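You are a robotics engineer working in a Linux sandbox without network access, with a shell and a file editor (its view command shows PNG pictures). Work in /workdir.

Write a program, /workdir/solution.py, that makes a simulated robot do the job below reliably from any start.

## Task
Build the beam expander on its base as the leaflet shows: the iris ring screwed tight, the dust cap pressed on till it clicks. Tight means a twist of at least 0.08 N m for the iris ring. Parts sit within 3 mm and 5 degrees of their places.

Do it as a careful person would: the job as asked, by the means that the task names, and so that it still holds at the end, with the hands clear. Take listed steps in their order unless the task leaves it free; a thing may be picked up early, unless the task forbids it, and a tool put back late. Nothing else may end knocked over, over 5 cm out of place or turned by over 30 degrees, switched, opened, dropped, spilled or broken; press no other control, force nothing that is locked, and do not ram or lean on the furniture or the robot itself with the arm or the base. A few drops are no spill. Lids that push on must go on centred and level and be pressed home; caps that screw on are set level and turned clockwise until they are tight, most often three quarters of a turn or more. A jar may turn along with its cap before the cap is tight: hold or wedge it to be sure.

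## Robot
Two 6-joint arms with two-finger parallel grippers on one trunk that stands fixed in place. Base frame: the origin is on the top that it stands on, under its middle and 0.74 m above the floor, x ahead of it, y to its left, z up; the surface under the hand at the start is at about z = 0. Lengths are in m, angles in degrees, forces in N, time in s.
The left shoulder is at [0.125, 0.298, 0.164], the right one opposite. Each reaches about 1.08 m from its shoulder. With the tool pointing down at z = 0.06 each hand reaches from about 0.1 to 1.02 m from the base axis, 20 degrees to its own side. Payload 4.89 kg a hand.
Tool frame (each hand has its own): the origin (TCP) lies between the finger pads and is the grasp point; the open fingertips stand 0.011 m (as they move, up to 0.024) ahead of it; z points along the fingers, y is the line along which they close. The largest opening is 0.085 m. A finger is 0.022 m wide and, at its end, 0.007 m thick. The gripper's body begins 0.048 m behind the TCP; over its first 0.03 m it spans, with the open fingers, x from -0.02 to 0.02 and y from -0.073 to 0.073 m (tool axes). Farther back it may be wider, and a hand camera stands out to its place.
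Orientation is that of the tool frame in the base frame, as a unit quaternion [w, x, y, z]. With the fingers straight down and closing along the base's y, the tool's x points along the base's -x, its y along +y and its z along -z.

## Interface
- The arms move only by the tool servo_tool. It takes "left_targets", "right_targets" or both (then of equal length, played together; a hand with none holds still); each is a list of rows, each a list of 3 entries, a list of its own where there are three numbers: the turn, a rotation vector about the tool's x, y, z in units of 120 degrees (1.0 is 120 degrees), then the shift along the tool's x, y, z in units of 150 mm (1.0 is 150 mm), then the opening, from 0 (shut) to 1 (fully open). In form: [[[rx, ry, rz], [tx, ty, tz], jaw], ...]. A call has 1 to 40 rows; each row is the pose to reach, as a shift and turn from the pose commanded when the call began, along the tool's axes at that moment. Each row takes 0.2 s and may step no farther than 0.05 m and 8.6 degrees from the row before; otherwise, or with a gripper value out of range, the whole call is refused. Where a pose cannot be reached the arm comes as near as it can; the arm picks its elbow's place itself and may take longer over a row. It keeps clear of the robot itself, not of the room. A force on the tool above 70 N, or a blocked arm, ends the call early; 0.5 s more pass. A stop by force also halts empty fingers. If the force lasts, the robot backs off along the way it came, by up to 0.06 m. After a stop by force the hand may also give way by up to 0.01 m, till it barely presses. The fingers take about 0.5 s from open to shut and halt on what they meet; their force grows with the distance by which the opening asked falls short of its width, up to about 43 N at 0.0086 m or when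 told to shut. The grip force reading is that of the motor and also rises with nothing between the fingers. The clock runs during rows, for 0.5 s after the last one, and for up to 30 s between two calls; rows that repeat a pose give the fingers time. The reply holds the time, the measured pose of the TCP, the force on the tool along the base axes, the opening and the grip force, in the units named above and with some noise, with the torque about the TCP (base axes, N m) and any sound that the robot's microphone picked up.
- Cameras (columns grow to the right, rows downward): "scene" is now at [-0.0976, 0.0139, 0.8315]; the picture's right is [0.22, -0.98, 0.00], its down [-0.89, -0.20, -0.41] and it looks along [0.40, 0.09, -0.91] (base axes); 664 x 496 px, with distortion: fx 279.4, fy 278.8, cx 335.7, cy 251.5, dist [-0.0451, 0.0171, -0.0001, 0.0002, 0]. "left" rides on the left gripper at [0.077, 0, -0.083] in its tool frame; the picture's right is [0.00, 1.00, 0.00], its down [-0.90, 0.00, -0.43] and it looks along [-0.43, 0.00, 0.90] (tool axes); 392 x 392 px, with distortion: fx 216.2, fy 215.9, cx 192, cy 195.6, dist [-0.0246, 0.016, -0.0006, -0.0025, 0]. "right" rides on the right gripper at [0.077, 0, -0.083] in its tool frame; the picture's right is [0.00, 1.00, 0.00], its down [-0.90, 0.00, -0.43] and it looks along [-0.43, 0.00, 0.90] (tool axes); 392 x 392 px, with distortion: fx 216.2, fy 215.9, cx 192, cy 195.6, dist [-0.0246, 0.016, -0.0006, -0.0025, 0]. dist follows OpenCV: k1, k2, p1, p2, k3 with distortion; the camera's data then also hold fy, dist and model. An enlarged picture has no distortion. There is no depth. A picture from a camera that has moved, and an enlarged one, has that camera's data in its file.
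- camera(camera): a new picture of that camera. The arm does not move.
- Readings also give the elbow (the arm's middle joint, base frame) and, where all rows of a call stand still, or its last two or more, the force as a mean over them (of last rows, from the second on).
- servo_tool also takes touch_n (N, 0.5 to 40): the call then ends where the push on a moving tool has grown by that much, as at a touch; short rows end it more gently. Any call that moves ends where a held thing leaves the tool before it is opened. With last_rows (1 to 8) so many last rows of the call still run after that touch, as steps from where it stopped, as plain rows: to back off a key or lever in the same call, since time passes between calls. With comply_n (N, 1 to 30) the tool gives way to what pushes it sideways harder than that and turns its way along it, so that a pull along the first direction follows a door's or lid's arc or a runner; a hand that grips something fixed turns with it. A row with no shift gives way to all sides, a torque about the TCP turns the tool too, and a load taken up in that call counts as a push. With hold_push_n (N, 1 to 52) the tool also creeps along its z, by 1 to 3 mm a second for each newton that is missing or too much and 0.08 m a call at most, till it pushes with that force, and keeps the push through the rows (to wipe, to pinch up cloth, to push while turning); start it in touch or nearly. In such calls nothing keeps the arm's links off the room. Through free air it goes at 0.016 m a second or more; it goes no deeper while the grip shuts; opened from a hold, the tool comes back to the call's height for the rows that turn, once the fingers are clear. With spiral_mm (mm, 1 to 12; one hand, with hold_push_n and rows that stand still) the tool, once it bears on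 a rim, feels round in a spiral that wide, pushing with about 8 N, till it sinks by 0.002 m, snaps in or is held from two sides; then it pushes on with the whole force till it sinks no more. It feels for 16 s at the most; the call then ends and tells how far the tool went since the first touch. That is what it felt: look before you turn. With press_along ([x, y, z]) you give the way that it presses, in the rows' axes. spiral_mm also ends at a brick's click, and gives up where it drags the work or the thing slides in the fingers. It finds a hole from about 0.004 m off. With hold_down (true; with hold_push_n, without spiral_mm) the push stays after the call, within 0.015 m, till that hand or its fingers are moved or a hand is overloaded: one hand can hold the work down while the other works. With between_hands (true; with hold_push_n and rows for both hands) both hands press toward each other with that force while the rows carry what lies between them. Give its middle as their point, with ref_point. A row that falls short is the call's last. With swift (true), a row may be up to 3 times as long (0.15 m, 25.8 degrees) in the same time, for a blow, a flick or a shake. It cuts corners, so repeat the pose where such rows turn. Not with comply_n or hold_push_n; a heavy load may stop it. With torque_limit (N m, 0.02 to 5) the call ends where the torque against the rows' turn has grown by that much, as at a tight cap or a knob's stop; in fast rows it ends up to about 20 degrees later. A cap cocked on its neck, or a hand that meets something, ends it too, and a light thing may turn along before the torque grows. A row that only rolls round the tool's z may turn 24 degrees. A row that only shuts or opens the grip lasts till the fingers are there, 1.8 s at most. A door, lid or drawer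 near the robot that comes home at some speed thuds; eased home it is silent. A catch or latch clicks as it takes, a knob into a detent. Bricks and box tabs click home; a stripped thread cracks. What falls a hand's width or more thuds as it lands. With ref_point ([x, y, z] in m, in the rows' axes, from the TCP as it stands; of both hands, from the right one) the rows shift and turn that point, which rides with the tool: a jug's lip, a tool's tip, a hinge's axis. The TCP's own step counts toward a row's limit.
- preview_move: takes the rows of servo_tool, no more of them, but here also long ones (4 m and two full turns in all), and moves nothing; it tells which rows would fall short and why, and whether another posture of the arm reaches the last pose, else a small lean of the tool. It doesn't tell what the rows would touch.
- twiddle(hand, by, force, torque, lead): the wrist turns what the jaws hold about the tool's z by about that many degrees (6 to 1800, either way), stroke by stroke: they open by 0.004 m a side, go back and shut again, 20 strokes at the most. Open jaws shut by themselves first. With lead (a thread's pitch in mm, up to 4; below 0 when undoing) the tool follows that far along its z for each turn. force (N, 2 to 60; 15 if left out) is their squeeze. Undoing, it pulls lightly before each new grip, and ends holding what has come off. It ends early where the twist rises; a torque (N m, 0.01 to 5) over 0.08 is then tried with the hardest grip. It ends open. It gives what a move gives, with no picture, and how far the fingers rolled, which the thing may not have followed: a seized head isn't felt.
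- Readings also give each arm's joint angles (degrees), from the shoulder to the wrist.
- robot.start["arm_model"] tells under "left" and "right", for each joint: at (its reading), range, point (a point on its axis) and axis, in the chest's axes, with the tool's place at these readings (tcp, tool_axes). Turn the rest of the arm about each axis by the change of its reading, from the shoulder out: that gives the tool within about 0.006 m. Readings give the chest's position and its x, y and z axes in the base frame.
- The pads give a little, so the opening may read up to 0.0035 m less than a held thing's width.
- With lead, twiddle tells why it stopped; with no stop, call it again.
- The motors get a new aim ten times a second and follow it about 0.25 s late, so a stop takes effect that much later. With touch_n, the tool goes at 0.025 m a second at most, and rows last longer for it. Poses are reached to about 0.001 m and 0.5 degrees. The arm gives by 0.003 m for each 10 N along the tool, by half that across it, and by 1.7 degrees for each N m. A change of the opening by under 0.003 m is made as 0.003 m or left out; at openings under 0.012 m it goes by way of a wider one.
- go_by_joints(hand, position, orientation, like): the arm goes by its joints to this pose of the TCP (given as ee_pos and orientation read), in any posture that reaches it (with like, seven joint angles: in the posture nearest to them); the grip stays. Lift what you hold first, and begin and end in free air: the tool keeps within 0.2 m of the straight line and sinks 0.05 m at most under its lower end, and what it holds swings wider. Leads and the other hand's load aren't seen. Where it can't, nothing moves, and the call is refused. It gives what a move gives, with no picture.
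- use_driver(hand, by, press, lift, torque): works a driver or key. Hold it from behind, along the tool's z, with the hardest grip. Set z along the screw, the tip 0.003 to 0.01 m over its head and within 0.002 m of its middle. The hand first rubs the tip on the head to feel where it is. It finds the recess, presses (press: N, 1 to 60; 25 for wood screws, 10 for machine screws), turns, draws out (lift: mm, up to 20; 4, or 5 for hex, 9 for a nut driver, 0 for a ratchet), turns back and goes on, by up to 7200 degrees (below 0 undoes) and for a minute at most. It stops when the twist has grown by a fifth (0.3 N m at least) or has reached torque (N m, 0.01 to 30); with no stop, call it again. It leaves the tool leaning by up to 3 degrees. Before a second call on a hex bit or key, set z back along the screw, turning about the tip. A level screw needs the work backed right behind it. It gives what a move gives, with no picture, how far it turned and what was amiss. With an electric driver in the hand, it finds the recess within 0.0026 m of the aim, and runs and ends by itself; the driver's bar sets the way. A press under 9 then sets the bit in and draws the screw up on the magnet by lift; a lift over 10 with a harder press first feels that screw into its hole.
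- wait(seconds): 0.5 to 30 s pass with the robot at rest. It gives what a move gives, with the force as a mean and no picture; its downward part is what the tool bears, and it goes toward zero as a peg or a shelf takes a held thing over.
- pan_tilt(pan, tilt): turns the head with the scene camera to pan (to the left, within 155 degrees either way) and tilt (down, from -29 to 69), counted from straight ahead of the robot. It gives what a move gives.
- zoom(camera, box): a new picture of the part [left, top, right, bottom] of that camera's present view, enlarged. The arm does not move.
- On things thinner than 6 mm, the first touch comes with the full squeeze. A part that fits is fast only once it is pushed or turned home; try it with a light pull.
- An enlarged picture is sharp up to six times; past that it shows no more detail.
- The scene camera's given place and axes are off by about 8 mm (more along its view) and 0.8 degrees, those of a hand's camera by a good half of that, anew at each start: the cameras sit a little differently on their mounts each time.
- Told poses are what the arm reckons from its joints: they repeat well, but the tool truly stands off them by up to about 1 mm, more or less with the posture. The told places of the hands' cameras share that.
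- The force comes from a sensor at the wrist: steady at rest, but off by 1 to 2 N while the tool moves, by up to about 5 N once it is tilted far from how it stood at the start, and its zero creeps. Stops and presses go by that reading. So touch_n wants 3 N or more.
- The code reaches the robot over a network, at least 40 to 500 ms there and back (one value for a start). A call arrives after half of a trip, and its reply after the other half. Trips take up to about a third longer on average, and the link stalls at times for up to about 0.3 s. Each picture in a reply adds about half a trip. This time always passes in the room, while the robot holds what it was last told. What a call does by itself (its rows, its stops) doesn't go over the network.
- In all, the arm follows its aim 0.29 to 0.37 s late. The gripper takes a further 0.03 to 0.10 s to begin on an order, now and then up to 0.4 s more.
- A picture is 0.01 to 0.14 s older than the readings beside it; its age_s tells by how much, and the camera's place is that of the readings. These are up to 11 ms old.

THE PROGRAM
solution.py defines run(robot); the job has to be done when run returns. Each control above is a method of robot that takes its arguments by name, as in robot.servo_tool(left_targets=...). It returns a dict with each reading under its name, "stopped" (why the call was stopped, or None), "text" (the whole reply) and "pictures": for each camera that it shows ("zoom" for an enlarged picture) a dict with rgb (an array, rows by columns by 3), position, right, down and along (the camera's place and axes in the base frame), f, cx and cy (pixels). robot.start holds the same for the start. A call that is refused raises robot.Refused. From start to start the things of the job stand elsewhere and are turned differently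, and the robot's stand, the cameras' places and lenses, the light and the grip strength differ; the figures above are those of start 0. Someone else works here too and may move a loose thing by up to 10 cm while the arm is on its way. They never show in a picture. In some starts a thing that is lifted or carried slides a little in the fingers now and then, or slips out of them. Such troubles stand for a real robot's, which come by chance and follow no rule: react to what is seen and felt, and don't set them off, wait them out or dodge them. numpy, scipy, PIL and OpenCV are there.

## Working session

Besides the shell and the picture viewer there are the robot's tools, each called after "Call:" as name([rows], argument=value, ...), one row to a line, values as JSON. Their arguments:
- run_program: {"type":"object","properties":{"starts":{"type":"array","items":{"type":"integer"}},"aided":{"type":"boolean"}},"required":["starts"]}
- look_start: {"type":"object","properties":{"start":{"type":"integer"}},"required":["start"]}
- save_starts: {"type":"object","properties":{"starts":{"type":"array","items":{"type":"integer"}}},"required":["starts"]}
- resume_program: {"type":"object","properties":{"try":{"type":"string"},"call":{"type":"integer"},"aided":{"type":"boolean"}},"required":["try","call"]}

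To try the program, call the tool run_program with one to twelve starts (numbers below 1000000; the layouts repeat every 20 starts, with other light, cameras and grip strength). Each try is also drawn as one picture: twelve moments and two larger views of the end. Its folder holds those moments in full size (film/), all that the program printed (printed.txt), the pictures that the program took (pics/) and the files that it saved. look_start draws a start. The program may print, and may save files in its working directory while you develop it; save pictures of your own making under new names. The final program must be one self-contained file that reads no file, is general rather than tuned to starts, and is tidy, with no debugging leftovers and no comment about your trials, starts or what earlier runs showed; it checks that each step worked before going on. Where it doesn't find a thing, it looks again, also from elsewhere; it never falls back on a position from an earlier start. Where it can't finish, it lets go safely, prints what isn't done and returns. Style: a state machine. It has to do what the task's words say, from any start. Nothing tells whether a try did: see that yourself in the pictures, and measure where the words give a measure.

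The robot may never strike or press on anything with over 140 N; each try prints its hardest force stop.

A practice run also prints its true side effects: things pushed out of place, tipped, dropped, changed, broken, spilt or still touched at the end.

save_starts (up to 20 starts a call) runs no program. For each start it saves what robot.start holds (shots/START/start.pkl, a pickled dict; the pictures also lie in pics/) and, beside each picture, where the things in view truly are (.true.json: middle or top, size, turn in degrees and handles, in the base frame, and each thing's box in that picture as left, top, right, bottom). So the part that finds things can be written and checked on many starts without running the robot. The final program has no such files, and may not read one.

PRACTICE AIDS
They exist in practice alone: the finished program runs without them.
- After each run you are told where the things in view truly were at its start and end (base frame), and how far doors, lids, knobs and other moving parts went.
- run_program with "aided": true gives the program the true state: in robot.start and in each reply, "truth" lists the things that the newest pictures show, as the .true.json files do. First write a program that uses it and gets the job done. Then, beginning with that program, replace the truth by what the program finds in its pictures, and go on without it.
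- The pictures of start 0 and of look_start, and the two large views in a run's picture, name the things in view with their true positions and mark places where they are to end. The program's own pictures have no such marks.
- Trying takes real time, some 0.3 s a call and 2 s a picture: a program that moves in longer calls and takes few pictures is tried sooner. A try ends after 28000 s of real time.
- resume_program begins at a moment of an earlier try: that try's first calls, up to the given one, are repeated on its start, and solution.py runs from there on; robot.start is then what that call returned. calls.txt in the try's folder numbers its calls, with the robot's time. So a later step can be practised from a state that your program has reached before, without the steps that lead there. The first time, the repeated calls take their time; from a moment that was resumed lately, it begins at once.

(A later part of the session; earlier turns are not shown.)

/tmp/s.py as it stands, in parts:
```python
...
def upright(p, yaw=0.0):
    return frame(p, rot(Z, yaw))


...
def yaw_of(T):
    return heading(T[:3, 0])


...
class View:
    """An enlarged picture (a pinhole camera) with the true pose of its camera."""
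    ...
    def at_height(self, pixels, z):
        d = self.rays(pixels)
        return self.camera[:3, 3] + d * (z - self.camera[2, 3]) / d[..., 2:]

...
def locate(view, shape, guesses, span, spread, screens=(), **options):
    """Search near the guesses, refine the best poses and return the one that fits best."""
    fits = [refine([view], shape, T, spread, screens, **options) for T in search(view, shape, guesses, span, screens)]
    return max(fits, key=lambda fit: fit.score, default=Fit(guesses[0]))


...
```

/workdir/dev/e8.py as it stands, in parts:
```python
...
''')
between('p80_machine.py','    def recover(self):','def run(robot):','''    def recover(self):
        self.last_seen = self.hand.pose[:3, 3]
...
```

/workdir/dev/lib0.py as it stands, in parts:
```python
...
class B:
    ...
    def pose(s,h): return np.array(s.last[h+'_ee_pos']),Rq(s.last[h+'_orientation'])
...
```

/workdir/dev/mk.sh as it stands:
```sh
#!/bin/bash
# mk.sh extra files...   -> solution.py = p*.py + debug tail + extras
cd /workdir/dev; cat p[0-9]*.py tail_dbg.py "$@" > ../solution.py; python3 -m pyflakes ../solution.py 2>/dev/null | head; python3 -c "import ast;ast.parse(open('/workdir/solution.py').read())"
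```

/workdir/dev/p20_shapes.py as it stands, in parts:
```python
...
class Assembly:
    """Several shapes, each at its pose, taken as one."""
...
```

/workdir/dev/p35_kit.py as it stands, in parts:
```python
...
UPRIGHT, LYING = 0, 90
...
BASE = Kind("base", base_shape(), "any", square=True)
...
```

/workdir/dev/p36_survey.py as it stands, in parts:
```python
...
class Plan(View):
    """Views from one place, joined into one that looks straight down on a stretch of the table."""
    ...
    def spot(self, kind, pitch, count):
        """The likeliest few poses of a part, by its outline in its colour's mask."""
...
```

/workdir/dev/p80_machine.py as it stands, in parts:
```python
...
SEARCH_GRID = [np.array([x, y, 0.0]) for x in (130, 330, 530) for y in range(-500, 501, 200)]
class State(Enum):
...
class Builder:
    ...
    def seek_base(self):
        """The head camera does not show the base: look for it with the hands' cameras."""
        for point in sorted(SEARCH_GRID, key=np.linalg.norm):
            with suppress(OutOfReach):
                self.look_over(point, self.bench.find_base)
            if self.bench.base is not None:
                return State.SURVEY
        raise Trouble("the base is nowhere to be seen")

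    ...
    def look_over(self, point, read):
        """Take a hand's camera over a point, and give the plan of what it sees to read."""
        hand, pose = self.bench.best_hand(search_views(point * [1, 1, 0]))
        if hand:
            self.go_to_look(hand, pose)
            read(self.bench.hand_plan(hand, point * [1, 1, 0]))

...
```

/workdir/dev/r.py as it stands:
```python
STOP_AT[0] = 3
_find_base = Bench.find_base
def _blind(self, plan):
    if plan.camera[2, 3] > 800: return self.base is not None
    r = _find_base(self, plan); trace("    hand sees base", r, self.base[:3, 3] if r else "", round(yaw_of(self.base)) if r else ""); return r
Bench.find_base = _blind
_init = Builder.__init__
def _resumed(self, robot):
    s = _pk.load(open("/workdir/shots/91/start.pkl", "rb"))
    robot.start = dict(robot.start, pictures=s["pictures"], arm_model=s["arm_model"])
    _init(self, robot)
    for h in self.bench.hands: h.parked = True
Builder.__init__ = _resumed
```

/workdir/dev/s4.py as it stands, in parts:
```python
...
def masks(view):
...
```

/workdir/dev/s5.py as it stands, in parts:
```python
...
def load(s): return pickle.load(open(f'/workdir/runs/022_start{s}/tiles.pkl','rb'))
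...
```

Call:
resume_program(try="056_start91", call=3)

```text
start 91: the program ran to its end; ended at 616 s after 282 calls; force stops 0; side effects: none; picture: runs/059_start91/film.png
truly, at the start (base frame, m): fibre port base middle [0.226, -0.186, 0.027], turned 174.0 degrees; cage rod middle [0.437, 0.165, 0.067], turned -92.0 degrees; cage rod middle [0.436, 0.131, 0.067], turned -92.0 degrees; cage rod middle [0.434, 0.097, 0.067], turned -92.0 degrees; cage rod middle [0.433, 0.063, 0.067], turned -92.0 degrees; green lens cell middle [0.261, 0.172, 0.007], turned -93.0 degrees; short lens tube middle [0.252, 0.025, 0.008], turned 150.0 degrees; red cage plate middle [0.262, 0.332, 0.006], turned 78.0 degrees; gold waveplate cell middle [0.398, 0.011, 0.007], turned -66.0 degrees; long lens tube middle [0.378, -0.195, 0.015], turned 36.0 degrees; blue cage plate middle [0.183, -0.009, 0.006], turned -15.0 degrees; purple lens cell middle [0.089, -0.174, 0.007], turned -139.0 degrees; short lens tube middle [0.381, 0.216, 0.008], turned -77.0 degrees; silver end plate middle [0.292, -0.08, 0.01], turned -138.0 degrees; dust cap middle [0.384, -0.343, 0.007], turned 60.0 degrees; expander leaflet middle [0.591, 0.023, 0.133], turned -92.0 degrees
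truly, at the end (base frame, m): fibre port base middle [0.226, -0.186, 0.027], turned 174.0 degrees; cage rod middle [0.21, -0.199, 0.089], turned -141.0 degrees; cage rod middle [0.435, 0.131, 0.067], turned -92.0 degrees; cage rod middle [0.434, 0.097, 0.067], turned -92.0 degrees; cage rod middle [0.433, 0.063, 0.067], turned -92.0 degrees; green lens cell middle [0.226, -0.186, 0.056], turned -128.0 degrees; short lens tube middle [0.226, -0.186, 0.062], turned 129.0 degrees; red cage plate middle [0.262, 0.332, 0.006], turned 78.0 degrees; gold waveplate cell middle [0.398, 0.011, 0.007], turned -66.0 degrees; long lens tube middle [0.378, -0.195, 0.015], turned 36.0 degrees; blue cage plate middle [0.183, -0.009, 0.006], turned -15.0 degrees; purple lens cell middle [0.089, -0.174, 0.007], turned -139.0 degrees; short lens tube middle [0.381, 0.216, 0.008], turned -77.0 degrees; silver end plate middle [0.292, -0.08, 0.01], turned -138.0 degrees; iris ring middle [0.224, -0.447, 0.011], turned 174.0 degrees; dust cap middle [0.384, -0.343, 0.007], turned 60.0 degrees
the base is nowhere to be seen
the base is nowhere to be seen
calls 282 looks 75 MB 320 cpu 47
```

```bash
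cd /workdir/dev; cut -c1-200 ../runs/059_start91/trace.txt | uniq -f2 -c | head -60; cat > q20.py <<'EOF'
import pickle, sys, glob
src = "".join(open(f).read() for f in sorted(glob.glob("/workdir/dev/p[0-9]*.py")))
exec(src)
L = [l for l in pickle.load(open("/workdir/runs/059_start91/log.pkl", "rb")) if l["state"] == "seek_base"]
ims = []
tower = Assembly([(BASE.shape, np.eye(4))])
for l in L:
    v = View(dict(rgb=l["rgb"], f=l["f"], cx=l["centre"][0], cy=l["centre"][1]), l["camera"], l["tool"])
    p = v.at_height(v.size / 2, 0); p = min(SEARCH_GRID, key=lambda g: np.linalg.norm(g - p))
    if np.abs(p[:2] - [226, -186]).max() > 140: continue
    plan = Plan([v], p[:2] - 135, p[:2] + 135)
    fits = [locate(plan, tower, [upright(T[:3, 3], yaw) for yaw in np.arange(-42, 45, 6)], 8, (4, 4, 0, 0, 0, 5)) for T in plan.spot(BASE, UPRIGHT, 2)]
    print(l["call"], p, [(T[:2, 3].round()) for T in plan.spot(BASE, UPRIGHT, 2)], [(round(f.score, 2), f.pose[:2, 3].round(), round(yaw_of(f.pose))) for f in fits])
    ims.append(np.vstack([plan.rgb, np.dstack([plan.masks["any"] * np.uint8(155) + plan.free * np.uint8(100)] * 3)]))
cv2.imwrite("/workdir/pics/out.jpg", np.hstack(ims[:4])[..., ::-1])
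EOF
python3 q20.py
```

```text
      1 [0 t20] SURVEY 0 green lens cell right
      1 [17 t21]     loose [] base None missing ['green lens cell', 'short lens tube', 'cage rod', 'red cage plate', 'gold waveplate cell', 'long lens tube', 'blue cage plate', 'purple lens cell', 'silver end
      1 [17 t21] SEEK_BASE 0 green lens cell right
     18 [21 t36]     hand sees base False  
      1 [63 t166]   TROUBLE Trouble('the base is nowhere to be seen') at [379.6 413.5 174.6]
      1 [63 t166] RECOVER 0 green lens cell right
      1 [65 t170] SURVEY 0 green lens cell right
      1 [85 t188]     loose [] base None missing ['green lens cell', 'short lens tube', 'cage rod', 'red cage plate', 'gold waveplate cell', 'long lens tube', 'blue cage plate', 'purple lens cell', 'silver en
      1 [85 t188] SEEK_BASE 0 green lens cell right
     18 [89 t204]     hand sees base False  
      1 [133 t359]   TROUBLE Trouble('the base is nowhere to be seen') at [582.3 410.9 222. ]
      1 [133 t359] RECOVER 0 green lens cell left
      1 [135 t362] SURVEY 0 green lens cell left
      1 [154 t374]     loose [] base None missing ['green lens cell', 'short lens tube', 'cage rod', 'red cage plate', 'gold waveplate cell', 'long lens tube', 'blue cage plate', 'purple lens cell', 'silver e
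      1 [154 t374] SEEK_BASE 0 green lens cell left
      1 [158 t390]     hand sees base True [ 223.72 -188.06   -0.  ] 174
      1 [158 t390] SURVEY 0 green lens cell left
      1 [177 t403]     loose [('cage', 429, 59, 66, 0), ('cage', 430, 93, 66, 0), ('cage', 432, 127, 66, 0), ('cage', 433, 161, 66, 0), ('dust', 375, -353, 6, 0), ('blue', 174, -12, 6, 0), ('iris', 212, -457,
      1 [177 t403] CALIBRATE 0 green lens cell left
      1 [223 t518] PLAN 0 green lens cell right
      1 [223 t518]     move right [257.33 172.22   7.  ] pitch 0 yaw 60 tilt 0 0 seat cpu 1.0
      1 [223 t518] PICK 0 green lens cell right
      1 [227 t527]     feel False to goal [ 0.4   0.02 -0.65] F [0.1 0.4 0.3]
      1 [231 t532] CARRY 0 green lens cell right
      1 [233 t536]     load moved [ 0.08  0.01 -0.18] [ 0.08 -0.12  0.  ] mid in tool [ 0.25  0.   22.83]
      1 [234 t536]     tower moved [0.15 0.04 0.11] 0.06
      1 [236 t539]     feel False to goal [-0.64  0.11 -0.16] F [0.2 0.8 0.4]
      1 [236 t539] INSERT 0 green lens cell right
      1 [237 t542]     feel True to goal [-0.24  0.11  3.74] F [-0.1  0.6  0.7]
      1 [239 t545] CHECK 0 green lens cell right
      1 [241 t546]     tower moved [-0.37 -0.09 -0.11] 0.02
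      1 [241 t546]     seated 0.82 {'tower': 0.84, 'GREEN': 0.82}
      1 [241 t546] PLAN 1 short lens tube right
      1 [241 t546]     move right [246.83  23.26   7.5 ] pitch 0 yaw 45 tilt 0 0 seat cpu 2.1
      1 [241 t546] PICK 1 short lens tube right
      1 [245 t556]     feel False to goal [-0.28 -0.32  0.06] F [-0.6  0.3  0.9]
      1 [249 t560] CARRY 1 short lens tube right
      1 [251 t563]     load moved [ 0.26  0.06 -0.07] [-0.  -0.4 -0. ] mid in tool [-0.25  0.06 21.5 ]
      1 [252 t563]     tower moved [ 0.05  0.05 -0.21] -0.02
      1 [254 t567]     feel False to goal [0.58 0.34 0.07] F [-0.2 -0.2  0.2]
      1 [254 t567] INSERT 1 short lens tube right
      1 [255 t571]     feel True to goal [0.38 0.04 4.27] F [-0.5  0.3  0.9]
      1 [257 t574] CHECK 1 short lens tube right
      1 [259 t575]     tower moved [ 0.06 -0.11  0.23] 0.01
      1 [259 t575]     seated 0.71 {'tower': 0.75, 'SHORT_TUBE': 0.76}
      1 [259 t575] PLAN 2 cage rod right
      1 [259 t575]     move right [435.62 163.21  66.5 ] pitch 0 yaw 72 tilt 0 0 seat cpu 3.9
      1 [259 t575] PICK 2 cage rod right
      1 [263 t587]     feel False to goal [ 0.4   0.07 -0.05] F [-0.1  0.   1. ]
      1 [267 t592] CARRY 2 cage rod right
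      1 [269 t598]     load moved [-0.    0.08 -0.  ] [ 0. -0. -0.] mid in tool [ 0.12  0.08 58.71]
      1 [270 t598]     tower moved [0.15 0.29 0.08] -0.0
      1 [275 t601]     foot moved [-0.3  -0.02 -0.  ]
      1 [277 t604]     feel False to goal [-0.41 -0.28 -0.04] F [-0.1  0.3  0.8]
      1 [277 t604] INSERT 2 cage rod right
      1 [278 t611]     feel True to goal [-0.11 -0.08  4.56] F [-0.6  0.2  1.1]
      1 [280 t615] CHECK 2 cage rod right
      1 [282 t616]     seated 0.91 {'ROD': 0.92}
      1 [282 t616] PLAN 3 cage rod right
21 [ 130. -100.    0.] [] []
25 [ 130. -300.    0.] [] []
29 [ 330. -100.    0.] [] []
33 [ 330. -300.    0.] [] []
89 [ 130. -100.    0.] [] []
93 [ 130. -300.    0.] [] []
97 [ 330. -100.    0.] [] []
101 [ 330. -300.    0.] [] []
158 [ 130. -100.    0.] [array([ 215., -179.])] [(0.72, array([ 224., -188.]), -6)]
```

View /workdir/pics/out.jpg

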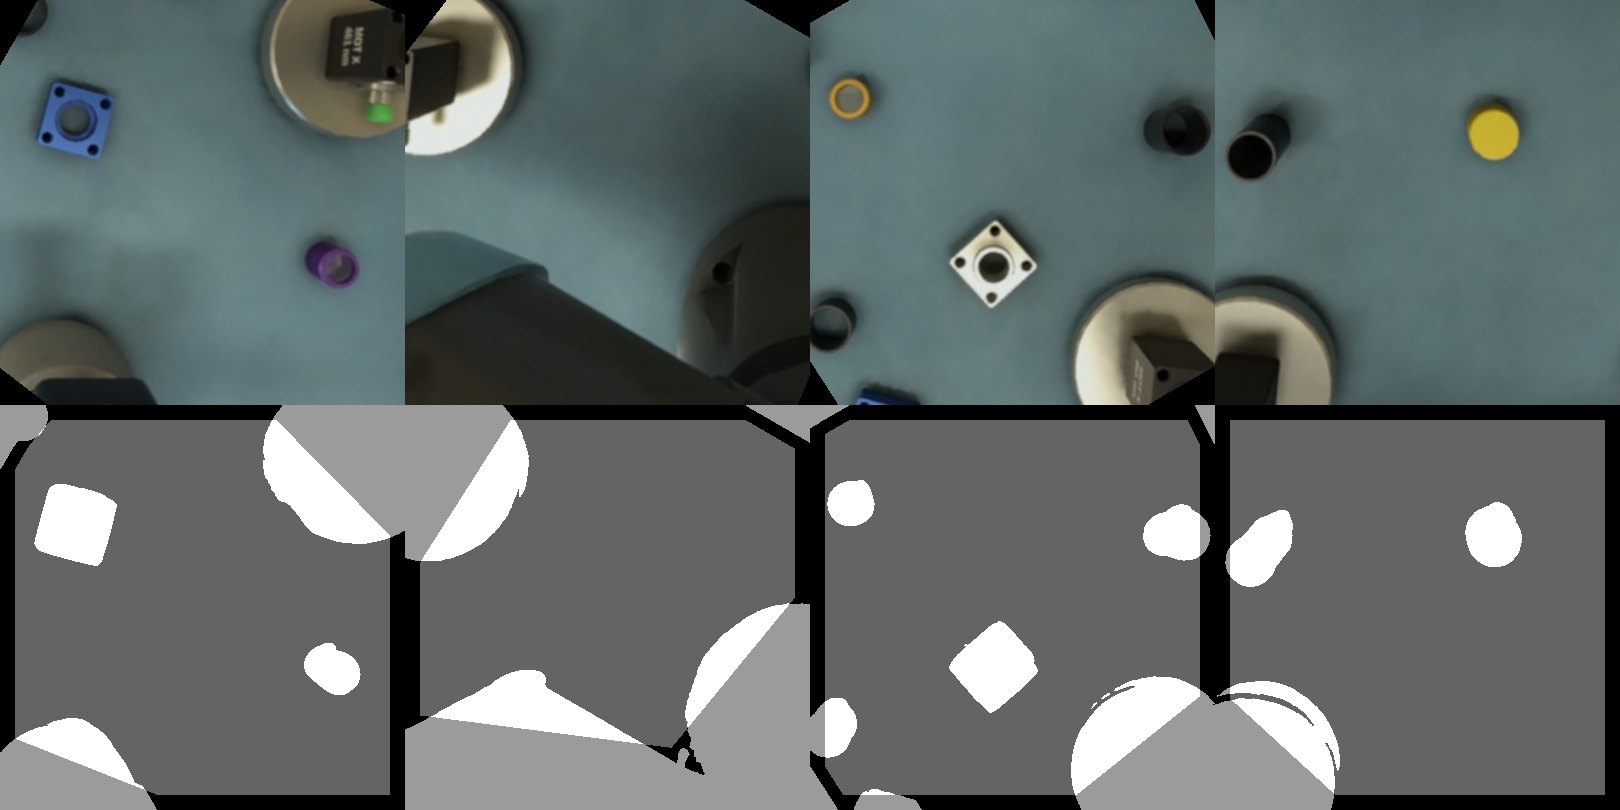

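```bash
cd /workdir/dev; python3 - <<'EOF'
def sub(f, a, b):
    s = open(f).read(); assert s.count(a) == 1, (f, a, s.count(a)); open(f, "w").write(s.replace(a, b))
sub("p80_machine.py", '''        for point in sorted(SEARCH_GRID, key=np.linalg.norm):
            with suppress(OutOfReach):
                self.look_over(point, self.bench.find_base)
''', '''        for y, x in product((0, -120, 120, -240, 240, -360, 360), (280, 160, 400)):
            with suppress(OutOfReach):
                self.look_over(np.array([x, y, 0.0]), self.bench.find_base)
''')
sub("r.py", "STOP_AT[0] = 3", "STOP_AT[0] = 0\nBuilder.calibrate = lambda self: State.DONE")
EOF
./mk.sh r.py
```

```text
(no output)
```

Call:
resume_program(try="056_start91", call=3)

```text
start 91: the program ran to its end; ended at 63 s after 48 calls; force stops 0; side effects: none; picture: runs/060_start91/film.png
truly, at the start (base frame, m): fibre port base middle [0.226, -0.186, 0.027], turned 174.0 degrees; cage rod middle [0.437, 0.165, 0.067], turned -92.0 degrees; cage rod middle [0.436, 0.131, 0.067], turned -92.0 degrees; cage rod middle [0.434, 0.097, 0.067], turned -92.0 degrees; cage rod middle [0.433, 0.063, 0.067], turned -92.0 degrees; green lens cell middle [0.261, 0.172, 0.007], turned -93.0 degrees; short lens tube middle [0.252, 0.025, 0.008], turned 150.0 degrees; red cage plate middle [0.262, 0.332, 0.006], turned 78.0 degrees; gold waveplate cell middle [0.398, 0.011, 0.007], turned -66.0 degrees; long lens tube middle [0.378, -0.195, 0.015], turned 36.0 degrees; blue cage plate middle [0.183, -0.009, 0.006], turned -15.0 degrees; purple lens cell middle [0.089, -0.174, 0.007], turned -139.0 degrees; short lens tube middle [0.381, 0.216, 0.008], turned -77.0 degrees; silver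 end plate middle [0.292, -0.08, 0.01], turned -138.0 degrees; dust cap middle [0.384, -0.343, 0.007], turned 60.0 degrees; expander leaflet middle [0.591, 0.023, 0.133], turned -92.0 degrees
truly, at the end (base frame, m): fibre port base middle [0.226, -0.186, 0.027], turned 174.0 degrees; cage rod middle [0.437, 0.165, 0.067], turned -92.0 degrees; cage rod middle [0.436, 0.131, 0.067], turned -92.0 degrees; cage rod middle [0.434, 0.097, 0.067], turned -92.0 degrees; cage rod middle [0.433, 0.063, 0.067], turned -92.0 degrees; green lens cell middle [0.261, 0.172, 0.007], turned -93.0 degrees; short lens tube middle [0.252, 0.025, 0.008], turned 150.0 degrees; red cage plate middle [0.262, 0.332, 0.006], turned 78.0 degrees; gold waveplate cell middle [0.398, 0.011, 0.007], turned -66.0 degrees; long lens tube middle [0.378, -0.195, 0.015], turned 36.0 degrees; blue cage plate middle [0.183, -0.009, 0.006], turned -15.0 degrees; purple lens cell middle [0.089, -0.174, 0.007], turned -139.0 degrees; short lens tube middle [0.381, 0.216, 0.008], turned -77.0 degrees; silver end plate middle [0.292, -0.08, 0.01], turned -138.0 degrees; iris ring middle [0.224, -0.447, 0.011], turned 174.0 degrees; dust cap middle [0.384, -0.343, 0.007], turned 60.0 degrees
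calls 48 looks 5 MB 300 cpu 17
```

```bash
cd /workdir/dev; d=$(ls -d ../runs/*start91 | tail -1); cut -c1-160 $d/trace.txt; tail -1 $d/trace.txt >/dev/null; grep -o "missing \[.*" $d/trace.txt | tail -1; cat p[0-9]*.py > ../solution.py; mkdir -p old/v60; cp p[0-9]*.py ../solution.py old/v60/; python3 -c "import ast;ast.parse(open('/workdir/solution.py').read())"; awk 'length>120' ../solution.py; grep -n "open(\|pickle\|truth" ../solution.py; diff old/v55/solution.py ../solution.py; md5sum ../solution.py
```

```text
[0 t20] SURVEY 0 green lens cell right
[17 t21]     loose [] base None missing ['green lens cell', 'short lens tube', 'cage rod', 'red cage plate', 'gold waveplate cell', 'long lens tube', 'blue cage
[17 t21] SEEK_BASE 0 green lens cell right
[21 t36]     hand sees base False  
[23 t38]     hand sees base False  
[25 t42]     hand sees base False  
[27 t44]     hand sees base False  
[29 t47]     hand sees base True [ 229.96 -192.69    0.  ] 174
[29 t47] SURVEY 0 green lens cell right
[48 t61]     loose [('cage', 428, 59, 66, 0), ('cage', 430, 93, 66, 0), ('cage', 432, 127, 66, 0), ('cage', 433, 161, 66, 0), ('dust', 375, -353, 7, 0), ('blue'
[48 t61] CALIBRATE 0 green lens cell right
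missing [] strays []
635,636c635,640
<         hue, strength, value = hsv(rgb)
<         return (abs(hue - 190) < 35) & (abs(strength - 0.22) < 0.14) & (value > 0.2)
---
>         """Where the bare table shows: whatever the camera's colour cast, it is the bluest large thing."""
>         lit = rgb[rgb.max(2) >= rgb.max() / 8][::16] + 0.01
>         blueness = lit[:, 2] / lit[:, 0]
>         table = np.median(lit[abs(blueness - np.percentile(blueness, 80, method="nearest")) < 0.12], 0)
>         hue, strength, value = hsv(rgb * (TABLE_COLOUR / table))
>         return (abs(hue - 190) < 35) & (abs(strength - 0.22) < 0.14) & (value > 0.2) & (rgb.min(2) < 0.85)
1142,1145c1146,1149
<         self._find_base(plan)
<         hidden, self.loose = [part for part in self.loose if not plan.shows(part.middle())], []
<         self.gather(plan)
<         self.loose += [part for part in hidden if self.missing()[part.kind] and self._vacant(part)]
---
>         if self.find_base(plan):
>             hidden, self.loose = [part for part in self.loose if not plan.shows(part.middle())], []
>             self.gather(plan)
>             self.loose += [part for part in hidden if self.missing()[part.kind] and self._vacant(part)]
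1147c1151,1152
<     def _find_base(self, plan):
---
>     def find_base(self, plan):
>         """Look for the base in a plan.  Returns True if its place is known."""
1152,1154c1157
<         if self.base is None:
<             if fit.score < GOOD_FIT:
<                 raise Trouble("the base is not in view")
---
>         if fit.score > GOOD_FIT and self.base is None:
1159a1163
>         return self.base is not None
1227c1231
<         if but is not BASE:
---
>         if but is not BASE and self.base is not None:
1692a1697
> SEARCH_GRID = [np.array([x, y, 0.0]) for x in (130, 330, 530) for y in range(-500, 501, 200)]
1696a1702
>     SEEK_BASE = auto()
1768a1775,1776
>         if self.bench.base is None:
>             return State.SEEK_BASE
1770a1779,1787
>     def seek_base(self):
>         """The head camera does not show the base: look for it with the hands' cameras."""
>         for y, x in product((0, -120, 120, -240, 240, -360, 360), (280, 160, 400)):
>             with suppress(OutOfReach):
>                 self.look_over(np.array([x, y, 0.0]), self.bench.find_base)
>             if self.bench.base is not None:
>                 return State.SURVEY
>         raise Trouble("the base is nowhere to be seen")
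> 
1815,1816c1832
<         grid = [np.array([x, y, 0.0]) for x in (130, 330, 530) for y in range(-500, 501, 200)]
<         grid.sort(key=lambda point: np.linalg.norm(point - self.last_seen))
---
>         grid = sorted(SEARCH_GRID, key=lambda point: np.linalg.norm(point - self.last_seen))
1819c1835
<                 self.look_over(point)
---
>                 self.look_over(point, bench.gather)
1827c1843,1844
<     def look_over(self, point):
---
>     def look_over(self, point, read):
>         """Take a hand's camera over a point, and give the plan of what it sees to read."""
1831c1848
<             self.bench.gather(self.bench.hand_plan(hand, point * [1, 1, 0]))
---
>             read(self.bench.hand_plan(hand, point * [1, 1, 0]))
1895c1912
<         self.look_over(self.last_seen)
---
>         self.look_over(self.last_seen, bench.gather)
ff23d30075a429e929d463fb3f6613f4  ../solution.py
```

Call:
run_program(starts=[95,96,97,98,99,100,101,102,103,111])

```text
start 95: the program ran to its end; ended at 978 s after 428 calls; force stops 0; side effects: none; picture: runs/061_start95/film.png
truly, at the start (base frame, m): fibre port base middle [0.127, -0.108, 0.027], turned -54.0 degrees; cage rod middle [0.455, 0.153, 0.067], turned -87.0 degrees; cage rod middle [0.457, 0.119, 0.067], turned -87.0 degrees; cage rod middle [0.459, 0.085, 0.067], turned -87.0 degrees; cage rod middle [0.46, 0.051, 0.067], turned -87.0 degrees; green lens cell middle [0.378, -0.284, 0.007], turned 31.0 degrees; short lens tube middle [0.363, -0.098, 0.008], turned 58.0 degrees; red cage plate middle [0.435, 0.287, 0.006], turned -156.0 degrees; gold waveplate cell middle [0.472, -0.345, 0.007], turned 145.0 degrees; long lens tube middle [0.303, -0.474, 0.015], turned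 65.0 degrees; blue cage plate middle [0.44, -0.071, 0.006], turned -168.0 degrees; purple lens cell middle [0.417, -0.409, 0.007], turned 33.0 degrees; short lens tube middle [0.308, 0.207, 0.008], turned -162.0 degrees; silver end plate middle [0.327, 0.063, 0.01], turned 64.0 degrees; iris ring middle [0.411, -0.517, 0.011], turned 118.0 degrees; dust cap middle [0.335, -0.186, 0.007], turned 80.0 degrees
truly, at the end (base frame, m): fibre port base middle [0.127, -0.108, 0.027], turned -54.0 degrees; cage rod middle [0.148, -0.111, 0.089], turned -112.0 degrees; cage rod middle [0.13, -0.087, 0.089], turned -37.0 degrees; cage rod middle [0.106, -0.105, 0.089], turned -128.0 degrees; cage rod middle [0.124, -0.129, 0.089], turned -35.0 degrees; green lens cell middle [0.127, -0.108, 0.056], turned 105.0 degrees; short lens tube middle [0.127, -0.109, 0.061], turned 81.0 degrees; red cage plate middle [0.127, -0.108, 0.075], turned 36.0 degrees; gold waveplate cell middle [0.127, -0.109, 0.084], turned 164.0 degrees; blue cage plate middle [0.127, -0.108, 0.118], turned -142.0 degrees; short lens tube middle [0.127, -0.108, 0.132], turned 178.0 degrees; silver end plate middle [0.127, -0.109, 0.149], turned 37.0 degrees; iris ring middle [0.127, -0.109, 0.163], turned -144.0 degrees; dust cap middle [0.127, -0.109, 0.173], turned 96.0 degrees
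the green lens cell is not where it was
the dust cap slipped out of the fingers

start 96: the program ran to its end; ended at 1002 s after 395 calls; force stops 0; side effects: none; picture: runs/061_start96/film.png
truly, at the start (base frame, m): fibre port base middle [0.168, 0.046, 0.027], turned -18.0 degrees; cage rod middle [0.315, 0.219, 0.067], turned -68.0 degrees; cage rod middle [0.328, 0.188, 0.067], turned -68.0 degrees; cage rod middle [0.341, 0.156, 0.067], turned -68.0 degrees; cage rod middle [0.354, 0.125, 0.067], turned -68.0 degrees; green lens cell middle [0.387, -0.141, 0.007], turned 52.0 degrees; short lens tube middle [0.281, 0.012, 0.008], turned 64.0 degrees; red cage plate middle [0.216, 0.22, 0.006], turned 30.0 degrees; gold waveplate cell middle [0.098, -0.224, 0.007], turned -167.0 degrees; long lens tube middle [0.192, -0.191, 0.015], turned 81.0 degrees; blue cage plate middle [0.267, -0.363, 0.006], turned -36.0 degrees; purple lens cell middle [0.416, -0.012, 0.007], turned 160.0 degrees; short lens tube middle [0.36, -0.033, 0.008], turned -52.0 degrees; silver end plate middle [0.177, -0.129, 0.01], turned 133.0 degrees; iris ring middle [0.249, -0.121, 0.011], turned 48.0 degrees; dust cap middle [0.415, -0.261, 0.007], turned 14.0 degrees
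truly, at the end (base frame, m): fibre port base middle [0.168, 0.046, 0.027], turned -19.0 degrees; cage rod middle [0.187, 0.056, 0.089], turned -108.0 degrees; cage rod middle [0.158, 0.065, 0.089], turned 178.0 degrees; cage rod middle [0.149, 0.037, 0.089], turned -93.0 degrees; cage rod middle [0.178, 0.027, 0.089], turned -3.0 degrees; green lens cell middle [0.168, 0.046, 0.056], turned 79.0 degrees; red cage plate middle [0.168, 0.046, 0.075], turned -18.0 degrees; blue cage plate middle [0.168, 0.046, 0.118], turned -18.0 degrees; purple lens cell middle [0.168, 0.046, 0.126], turned 156.0 degrees; short lens tube middle [0.168, 0.046, 0.132], turned -24.0 degrees; silver end plate middle [0.168, 0.046, 0.149], turned 162.0 degrees; iris ring middle [0.168, 0.046, 0.163], turned 59.0 degrees; dust cap middle [0.168, 0.046, 0.173], turned 131.0 degrees

start 97: the program ran to its end; ended at 1025 s after 440 calls; force stops 0; side effects: none; picture: runs/061_start97/film.png
truly, at the start (base frame, m): fibre port base middle [0.415, 0.072, 0.027], turned 171.0 degrees; cage rod middle [0.403, 0.307, 0.067], turned -79.0 degrees; cage rod middle [0.409, 0.273, 0.067], turned -79.0 degrees; cage rod middle [0.415, 0.24, 0.067], turned -79.0 degrees; cage rod middle [0.421, 0.206, 0.067], turned -79.0 degrees; green lens cell middle [0.474, -0.026, 0.007], turned 43.0 degrees; short lens tube middle [0.314, 0.122, 0.008], turned -85.0 degrees; red cage plate middle [0.3, 0.305, 0.006], turned -148.0 degrees; gold waveplate cell middle [0.308, -0.262, 0.007], turned -10.0 degrees; long lens tube middle [0.421, -0.041, 0.015], turned -9.0 degrees; blue cage plate middle [0.289, -0.04, 0.006], turned -125.0 degrees; purple lens cell middle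 [0.119, -0.18, 0.007], turned 20.0 degrees; short lens tube middle [0.183, -0.021, 0.008], turned -128.0 degrees; silver end plate middle [0.228, 0.362, 0.01], turned 41.0 degrees; iris ring middle [0.297, -0.197, 0.011], turned 179.0 degrees; dust cap middle [0.446, -0.119, 0.007], turned -46.0 degrees
truly, at the end (base frame, m): fibre port base middle [0.415, 0.072, 0.027], turned 171.0 degrees; cage rod middle [0.403, 0.089, 0.089], turned -40.0 degrees; cage rod middle [0.428, 0.055, 0.089], turned 157.0 degrees; cage rod middle [0.398, 0.059, 0.089], turned -159.0 degrees; red cage plate middle [0.415, 0.072, 0.075], turned 81.0 degrees; long lens tube middle [0.415, 0.072, 0.096], turned 60.0 degrees; blue cage plate middle [0.415, 0.072, 0.118], turned -97.0 degrees; silver end plate middle [0.415, 0.072, 0.149], turned 83.0 degrees; iris ring middle [0.415, 0.072, 0.163], turned -158.0 degrees; dust cap middle [0.415, 0.072, 0.173], turned -23.0 degrees
the fingers did not get the gold waveplate cell

start 98: the program ran to its end; ended at 984 s after 411 calls; force stops 0; side effects: none; picture: runs/061_start98/film.png
truly, at the start (base frame, m): fibre port base middle [0.28, 0.045, 0.027], turned -20.0 degrees; cage rod middle [0.371, 0.257, 0.067], turned -86.0 degrees; cage rod middle [0.373, 0.223, 0.067], turned -86.0 degrees; cage rod middle [0.376, 0.19, 0.067], turned -86.0 degrees; cage rod middle [0.378, 0.156, 0.067], turned -86.0 degrees; green lens cell middle [0.299, -0.24, 0.007], turned -107.0 degrees; short lens tube middle [0.283, 0.417, 0.008], turned -109.0 degrees; red cage plate middle [0.399, -0.074, 0.006], turned 105.0 degrees; gold waveplate cell middle [0.226, -0.156, 0.007], turned -147.0 degrees; long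 lens tube middle [0.532, -0.209, 0.015], turned 79.0 degrees; blue cage plate middle [0.214, -0.268, 0.006], turned 14.0 degrees; purple lens cell middle [0.326, -0.16, 0.007], turned 30.0 degrees; short lens tube middle [0.301, 0.174, 0.008], turned -66.0 degrees; silver end plate middle [0.174, 0.205, 0.01], turned -124.0 degrees; iris ring middle [0.385, -0.268, 0.011], turned -80.0 degrees; dust cap middle [0.112, 0.009, 0.007], turned 3.0 degrees
truly, at the end (base frame, m): fibre port base middle [0.28, 0.045, 0.027], turned -20.0 degrees; cage rod middle [0.289, 0.026, 0.089], turned -51.0 degrees; cage rod middle [0.261, 0.036, 0.089], turned -124.0 degrees; cage rod middle [0.271, 0.064, 0.089], turned -157.0 degrees; red cage plate middle [0.28, 0.045, 0.075], turned 69.0 degrees; blue cage plate middle [0.28, 0.045, 0.118], turned 68.0 degrees; silver end plate middle [0.28, 0.046, 0.149], turned -111.0 degrees; iris ring middle [0.28, 0.046, 0.163], turned -26.0 degrees; dust cap middle [0.28, 0.046, 0.173], turned 72.0 degrees

start 99: the program ran to its end; ended at 920 s after 391 calls; force stops 0; side effects: none; picture: runs/061_start99/film.png
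truly, at the start (base frame, m): fibre port base middle [0.311, -0.03, 0.027], turned -87.0 degrees; cage rod middle [0.453, 0.177, 0.067], turned -103.0 degrees; cage rod middle [0.445, 0.143, 0.067], turned -103.0 degrees; cage rod middle [0.438, 0.11, 0.067], turned -103.0 degrees; cage rod middle [0.43, 0.077, 0.067], turned -103.0 degrees; green lens cell middle [0.26, -0.384, 0.007], turned 71.0 degrees; short lens tube middle [0.381, 0.235, 0.008], turned -103.0 degrees; red cage plate middle [0.204, -0.082, 0.006], turned -67.0 degrees; gold waveplate cell middle [0.404, -0.385, 0.007], turned 161.0 degrees; long lens tube middle [0.435, -0.131, 0.015], turned -57.0 degrees; blue cage plate middle [0.294, 0.085, 0.006], turned 146.0 degrees; purple lens cell middle [0.421, -0.004, 0.007], turned -85.0 degrees; short lens tube middle [0.206, 0.204, 0.008], turned 149.0 degrees; silver end plate middle [0.146, 0.07, 0.01], turned 160.0 degrees; iris ring middle [0.367, -0.172, 0.011], turned -74.0 degrees; dust cap middle [0.332, -0.418, 0.007], turned -172.0 degrees
truly, at the end (base frame, m): fibre port base middle [0.311, -0.03, 0.027], turned -87.0 degrees; cage rod middle [0.297, -0.046, 0.089], turned -129.0 degrees; cage rod middle [0.296, -0.016, 0.089], turned -7.0 degrees; cage rod middle [0.327, -0.044, 0.089], turned -57.0 degrees; red cage plate middle [0.311, -0.03, 0.075], turned -86.0 degrees; blue cage plate middle [0.311, -0.03, 0.118], turned 94.0 degrees; silver end plate middle [0.311, -0.029, 0.149], turned -176.0 degrees; iris ring middle [0.311, -0.029, 0.163], turned -55.0 degrees; dust cap middle [0.311, -0.029, 0.173], turned -108.0 degrees
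the green lens cell is not where it was

start 100: the program ran to its end; ended at 1050 s after 396 calls; force stops 0; side effects: none; picture: runs/061_start100/film.png
truly, at the start (base frame, m): fibre port base middle [0.155, 0.068, 0.027], turned -172.0 degrees; cage rod middle [0.384, 0.317, 0.067], turned -123.0 degrees; cage rod middle [0.365, 0.288, 0.067], turned -123.0 degrees; cage rod middle [0.347, 0.26, 0.067], turned -123.0 degrees; cage rod middle [0.328, 0.231, 0.067], turned -123.0 degrees; green lens cell middle [0.247, -0.228, 0.007], turned -37.0 degrees; short lens tube middle [0.247, 0.201, 0.008], turned 76.0 degrees; red cage plate middle [0.333, 0.109, 0.006], turned 96.0 degrees; gold waveplate cell middle [0.239, -0.124, 0.007], turned -30.0 degrees; long lens tube middle [0.264, 0.273, 0.015], turned -9.0 degrees; blue cage plate middle [0.416, -0.229, 0.006], turned 46.0 degrees; purple lens cell middle [0.34, -0.121, 0.007], turned 94.0 degrees; short lens tube middle [0.163, -0.067, 0.008], turned -81.0 degrees; silver end plate middle [0.378, 0.452, 0.01], turned 163.0 degrees; iris ring middle [0.126, -0.159, 0.011], turned -82.0 degrees; dust cap middle [0.342, 0.015, 0.007], turned -131.0 degrees
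truly, at the end (base frame, m): fibre port base middle [0.155, 0.068, 0.027], turned -172.0 degrees; cage rod middle [0.143, 0.051, 0.089], turned 144.0 degrees; cage rod middle [0.172, 0.055, 0.089], turned -153.0 degrees; cage rod middle [0.168, 0.085, 0.089], turned 118.0 degrees; cage rod middle [0.138, 0.08, 0.089], turned -141.0 degrees; short lens tube middle [0.156, 0.067, 0.132], turned 120.0 degrees; red cage plate middle [0.155, 0.068, 0.075], turned -171.0 degrees; long lens tube middle [0.155, 0.068, 0.096], turned 33.0 degrees; blue cage plate middle [0.155, 0.068, 0.118], turned 99.0 degrees; silver end plate middle [0.155, 0.067, 0.149], turned 9.0 degrees; iris ring middle [0.155, 0.067, 0.163], turned -58.0 degrees; dust cap middle [0.155, 0.067, 0.173], turned -137.0 degrees

start 101: the program ran to its end; ended at 1113 s after 427 calls; force stops 0; side effects: none; picture: runs/061_start101/film.png
truly, at the start (base frame, m): fibre port base middle [0.183, 0.041, 0.027], turned 24.0 degrees; cage rod middle [0.356, 0.291, 0.067], turned -99.0 degrees; cage rod middle [0.351, 0.257, 0.067], turned -99.0 degrees; cage rod middle [0.345, 0.224, 0.067], turned -99.0 degrees; cage rod middle [0.34, 0.19, 0.067], turned -99.0 degrees; green lens cell middle [0.12, -0.107, 0.007], turned -17.0 degrees; short lens tube middle [0.384, 0.102, 0.008], turned -152.0 degrees; red cage plate middle [0.244, 0.218, 0.006], turned 65.0 degrees; gold waveplate cell middle [0.145, -0.245, 0.007], turned 112.0 degrees; blue cage plate middle [0.332, -0.002, 0.006], turned 162.0 degrees; purple lens cell middle [0.313, -0.168, 0.007], turned -54.0 degrees; short lens tube middle [0.338, -0.081, 0.008], turned 101.0 degrees; silver end plate middle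 [0.17, 0.236, 0.01], turned 78.0 degrees; iris ring middle [0.44, -0.123, 0.011], turned 101.0 degrees; dust cap middle [0.19, -0.133, 0.007], turned -92.0 degrees; expander leaflet middle [0.592, -0.028, 0.133], turned -90.0 degrees
truly, at the end (base frame, m): fibre port base middle [0.183, 0.041, 0.027], turned 24.0 degrees; cage rod middle [0.203, 0.033, 0.089], turned -10.0 degrees; cage rod middle [0.176, 0.021, 0.089], turned -51.0 degrees; cage rod middle [0.163, 0.048, 0.089], turned -129.0 degrees; short lens tube middle [0.183, 0.041, 0.061], turned -143.0 degrees; red cage plate middle [0.183, 0.041, 0.075], turned 113.0 degrees; blue cage plate middle [0.183, 0.041, 0.118], turned 115.0 degrees; silver end plate middle [0.183, 0.041, 0.149], turned 24.0 degrees; iris ring middle [0.183, 0.041, 0.163], turned 156.0 degrees; dust cap middle [0.183, 0.041, 0.173], turned -82.0 degrees
the long lens tube slipped out of the fingers

start 102: the program ran to its end; ended at 933 s after 383 calls; force stops 0; side effects: none; picture: runs/061_start102/film.png
truly, at the start (base frame, m): fibre port base middle [0.416, -0.145, 0.027], turned 81.0 degrees; cage rod middle [0.386, 0.218, 0.067], turned -65.0 degrees; cage rod middle [0.4, 0.188, 0.067], turned -65.0 degrees; cage rod middle [0.414, 0.157, 0.067], turned -65.0 degrees; cage rod middle [0.428, 0.126, 0.067], turned -65.0 degrees; green lens cell middle [0.36, 0.008, 0.007], turned 97.0 degrees; short lens tube middle [0.256, -0.176, 0.008], turned -11.0 degrees; red cage plate middle [0.228, -0.074, 0.006], turned -95.0 degrees; gold waveplate cell middle [0.288, 0.102, 0.007], turned 81.0 degrees; long lens tube middle [0.367, -0.287, 0.015], turned 83.0 degrees; blue cage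 plate middle [0.289, -0.403, 0.006], turned 145.0 degrees; purple lens cell middle [0.205, 0.015, 0.007], turned 155.0 degrees; short lens tube middle [0.146, -0.015, 0.008], turned -59.0 degrees; silver end plate middle [0.265, 0.211, 0.01], turned 42.0 degrees; iris ring middle [0.264, -0.278, 0.011], turned -22.0 degrees; dust cap middle [0.292, -0.045, 0.007], turned 166.0 degrees
truly, at the end (base frame, m): fibre port base middle [0.416, -0.145, 0.027], turned 81.0 degrees; cage rod middle [0.399, -0.158, 0.089], turned 9.0 degrees; cage rod middle [0.403, -0.128, 0.089], turned -138.0 degrees; cage rod middle [0.428, -0.162, 0.089], turned -166.0 degrees; cage rod middle [0.433, -0.133, 0.089], turned -41.0 degrees; green lens cell middle [0.416, -0.145, 0.056], turned 72.0 degrees; red cage plate middle [0.416, -0.145, 0.075], turned 81.0 degrees; gold waveplate cell middle [0.416, -0.145, 0.084], turned 100.0 degrees; long lens tube middle [0.416, -0.145, 0.096], turned 133.0 degrees; blue cage plate middle [0.416, -0.146, 0.118], turned 82.0 degrees; silver end plate middle [0.416, -0.146, 0.149], turned 82.0 degrees; iris ring middle [0.416, -0.146, 0.163], turned -15.0 degrees; dust cap middle [0.416, -0.146, 0.173], turned 158.0 degrees

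start 103: the program ran to its end; ended at 890 s after 396 calls; force stops 0; side effects: none; picture: runs/061_start103/film.png
truly, at the start (base frame, m): fibre port base middle [0.277, -0.005, 0.027], turned 106.0 degrees; cage rod middle [0.373, 0.2, 0.067], turned -102.0 degrees; cage rod middle [0.365, 0.167, 0.067], turned -102.0 degrees; cage rod middle [0.358, 0.133, 0.067], turned -102.0 degrees; cage rod middle [0.351, 0.1, 0.067], turned -102.0 degrees; green lens cell middle [0.169, 0.078, 0.007], turned 119.0 degrees; short lens tube middle [0.248, 0.233, 0.008], turned -56.0 degrees; red cage plate middle [0.204, 0.139, 0.006], turned -7.0 degrees; gold waveplate cell middle [0.161, -0.072, 0.007], turned -58.0 degrees; long lens tube middle [0.402, -0.082, 0.015], turned -102.0 degrees; blue cage plate middle [0.27, -0.318, 0.006], turned -37.0 degrees; purple lens cell middle [0.189, -0.242, 0.007], turned -55.0 degrees; short lens tube middle [0.139, -0.122, 0.008], turned 84.0 degrees; silver end plate middle [0.393, 0.001, 0.01], turned -148.0 degrees; iris ring middle [0.347, -0.162, 0.011], turned 109.0 degrees; dust cap middle [0.292, -0.166, 0.007], turned -177.0 degrees
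truly, at the end (base frame, m): fibre port base middle [0.278, -0.006, 0.027], turned 106.0 degrees; cage rod middle [0.259, 0.005, 0.089], turned -115.0 degrees; cage rod middle [0.268, -0.024, 0.089], turned -55.0 degrees; cage rod middle [0.288, 0.013, 0.089], turned -85.0 degrees; red cage plate middle [0.278, -0.005, 0.075], turned 17.0 degrees; long lens tube middle [0.278, -0.005, 0.096], turned -100.0 degrees; blue cage plate middle [0.278, -0.005, 0.118], turned -72.0 degrees; silver end plate middle [0.278, -0.005, 0.149], turned 107.0 degrees; iris ring middle [0.278, -0.005, 0.163], turned 94.0 degrees; dust cap middle [0.278, -0.005, 0.173], turned -160.0 degrees
the blue cage plate is not where it was

start 111: the program ran to its end; ended at 911 s after 422 calls; force stops 0; side effects: none; picture: runs/061_start111/film.png
truly, at the start (base frame, m): fibre port base middle [0.226, -0.186, 0.027], turned 174.0 degrees; cage rod middle [0.437, 0.165, 0.067], turned -92.0 degrees; cage rod middle [0.436, 0.131, 0.067], turned -92.0 degrees; cage rod middle [0.434, 0.097, 0.067], turned -92.0 degrees; cage rod middle [0.433, 0.063, 0.067], turned -92.0 degrees; green lens cell middle [0.261, 0.172, 0.007], turned -93.0 degrees; short lens tube middle [0.252, 0.025, 0.008], turned 150.0 degrees; red cage plate middle [0.262, 0.332, 0.006], turned 78.0 degrees; gold waveplate cell middle [0.398, 0.011, 0.007], turned -66.0 degrees; long lens tube middle [0.378, -0.195, 0.015], turned 36.0 degrees; blue cage plate middle [0.183, -0.009, 0.006], turned -15.0 degrees; purple lens cell middle [0.089, -0.174, 0.007], turned -139.0 degrees; short lens tube middle [0.381, 0.216, 0.008], turned -77.0 degrees; silver end plate middle [0.292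, -0.08, 0.01], turned -138.0 degrees; dust cap middle [0.384, -0.343, 0.007], turned 60.0 degrees; expander leaflet middle [0.591, 0.023, 0.133], turned -92.0 degrees
truly, at the end (base frame, m): fibre port base middle [0.226, -0.186, 0.027], turned 174.0 degrees; cage rod middle [0.21, -0.199, 0.089], turned -133.0 degrees; cage rod middle [0.239, -0.203, 0.089], turned -170.0 degrees; cage rod middle [0.243, -0.173, 0.089], turned -71.0 degrees; cage rod middle [0.213, -0.17, 0.089], turned -95.0 degrees; red cage plate middle [0.226, -0.186, 0.075], turned 83.0 degrees; gold waveplate cell middle [0.226, -0.186, 0.084], turned -72.0 degrees; long lens tube middle [0.226, -0.186, 0.096], turned -19.0 degrees; blue cage plate middle [0.226, -0.186, 0.118], turned -8.0 degrees; short lens tube middle [0.227, -0.187, 0.132], turned -157.0 degrees; silver end plate middle [0.227, -0.186, 0.149], turned 173.0 degrees; iris ring middle [0.227, -0.186, 0.163], turned -111.0 degrees; dust cap middle [0.227, -0.186, 0.173], turned 98.0 degrees
the left arm fell short of its goal
```

```bash
cd /workdir; md5sum solution.py runs/061_start*/solution.py | awk '{print $1}' | uniq -c; cat runs/061_start*/printed.txt | sort | uniq -c; python3 - <<'EOF'
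import glob, cv2, numpy as np
rows = []
for s in (95, 96, 97, 98, 99, 100, 101, 102, 103, 111):
    d = f"runs/061_start{s}"
    end = cv2.imread(sorted(glob.glob(d + "/film/*.png"))[-1]); h, w = end.shape[:2]
    end = cv2.resize(end[int(.25*h):int(.88*h), int(.15*w):int(.95*w)], (490, 290), interpolation=cv2.INTER_CUBIC)
    last = cv2.resize(cv2.imread(sorted(glob.glob(d + "/pics/*_zoom.png"))[-1]), (290, 290), interpolation=cv2.INTER_AREA)
    im = np.hstack([end, last]); cv2.putText(im, str(s), (4, 20), 0, .7, (0, 255, 255), 2); rows.append(im)
cv2.imwrite("pics/final_ends.jpg", np.vstack([np.hstack(rows[i:i+2]) for i in range(0, 10, 2)]))
EOF
```

```text
     11 ff23d30075a429e929d463fb3f6613f4
      1 the blue cage plate is not where it was
      1 the dust cap slipped out of the fingers
      1 the fingers did not get the gold waveplate cell
      2 the green lens cell is not where it was
      1 the left arm fell short of its goal
      1 the long lens tube slipped out of the fingers
```

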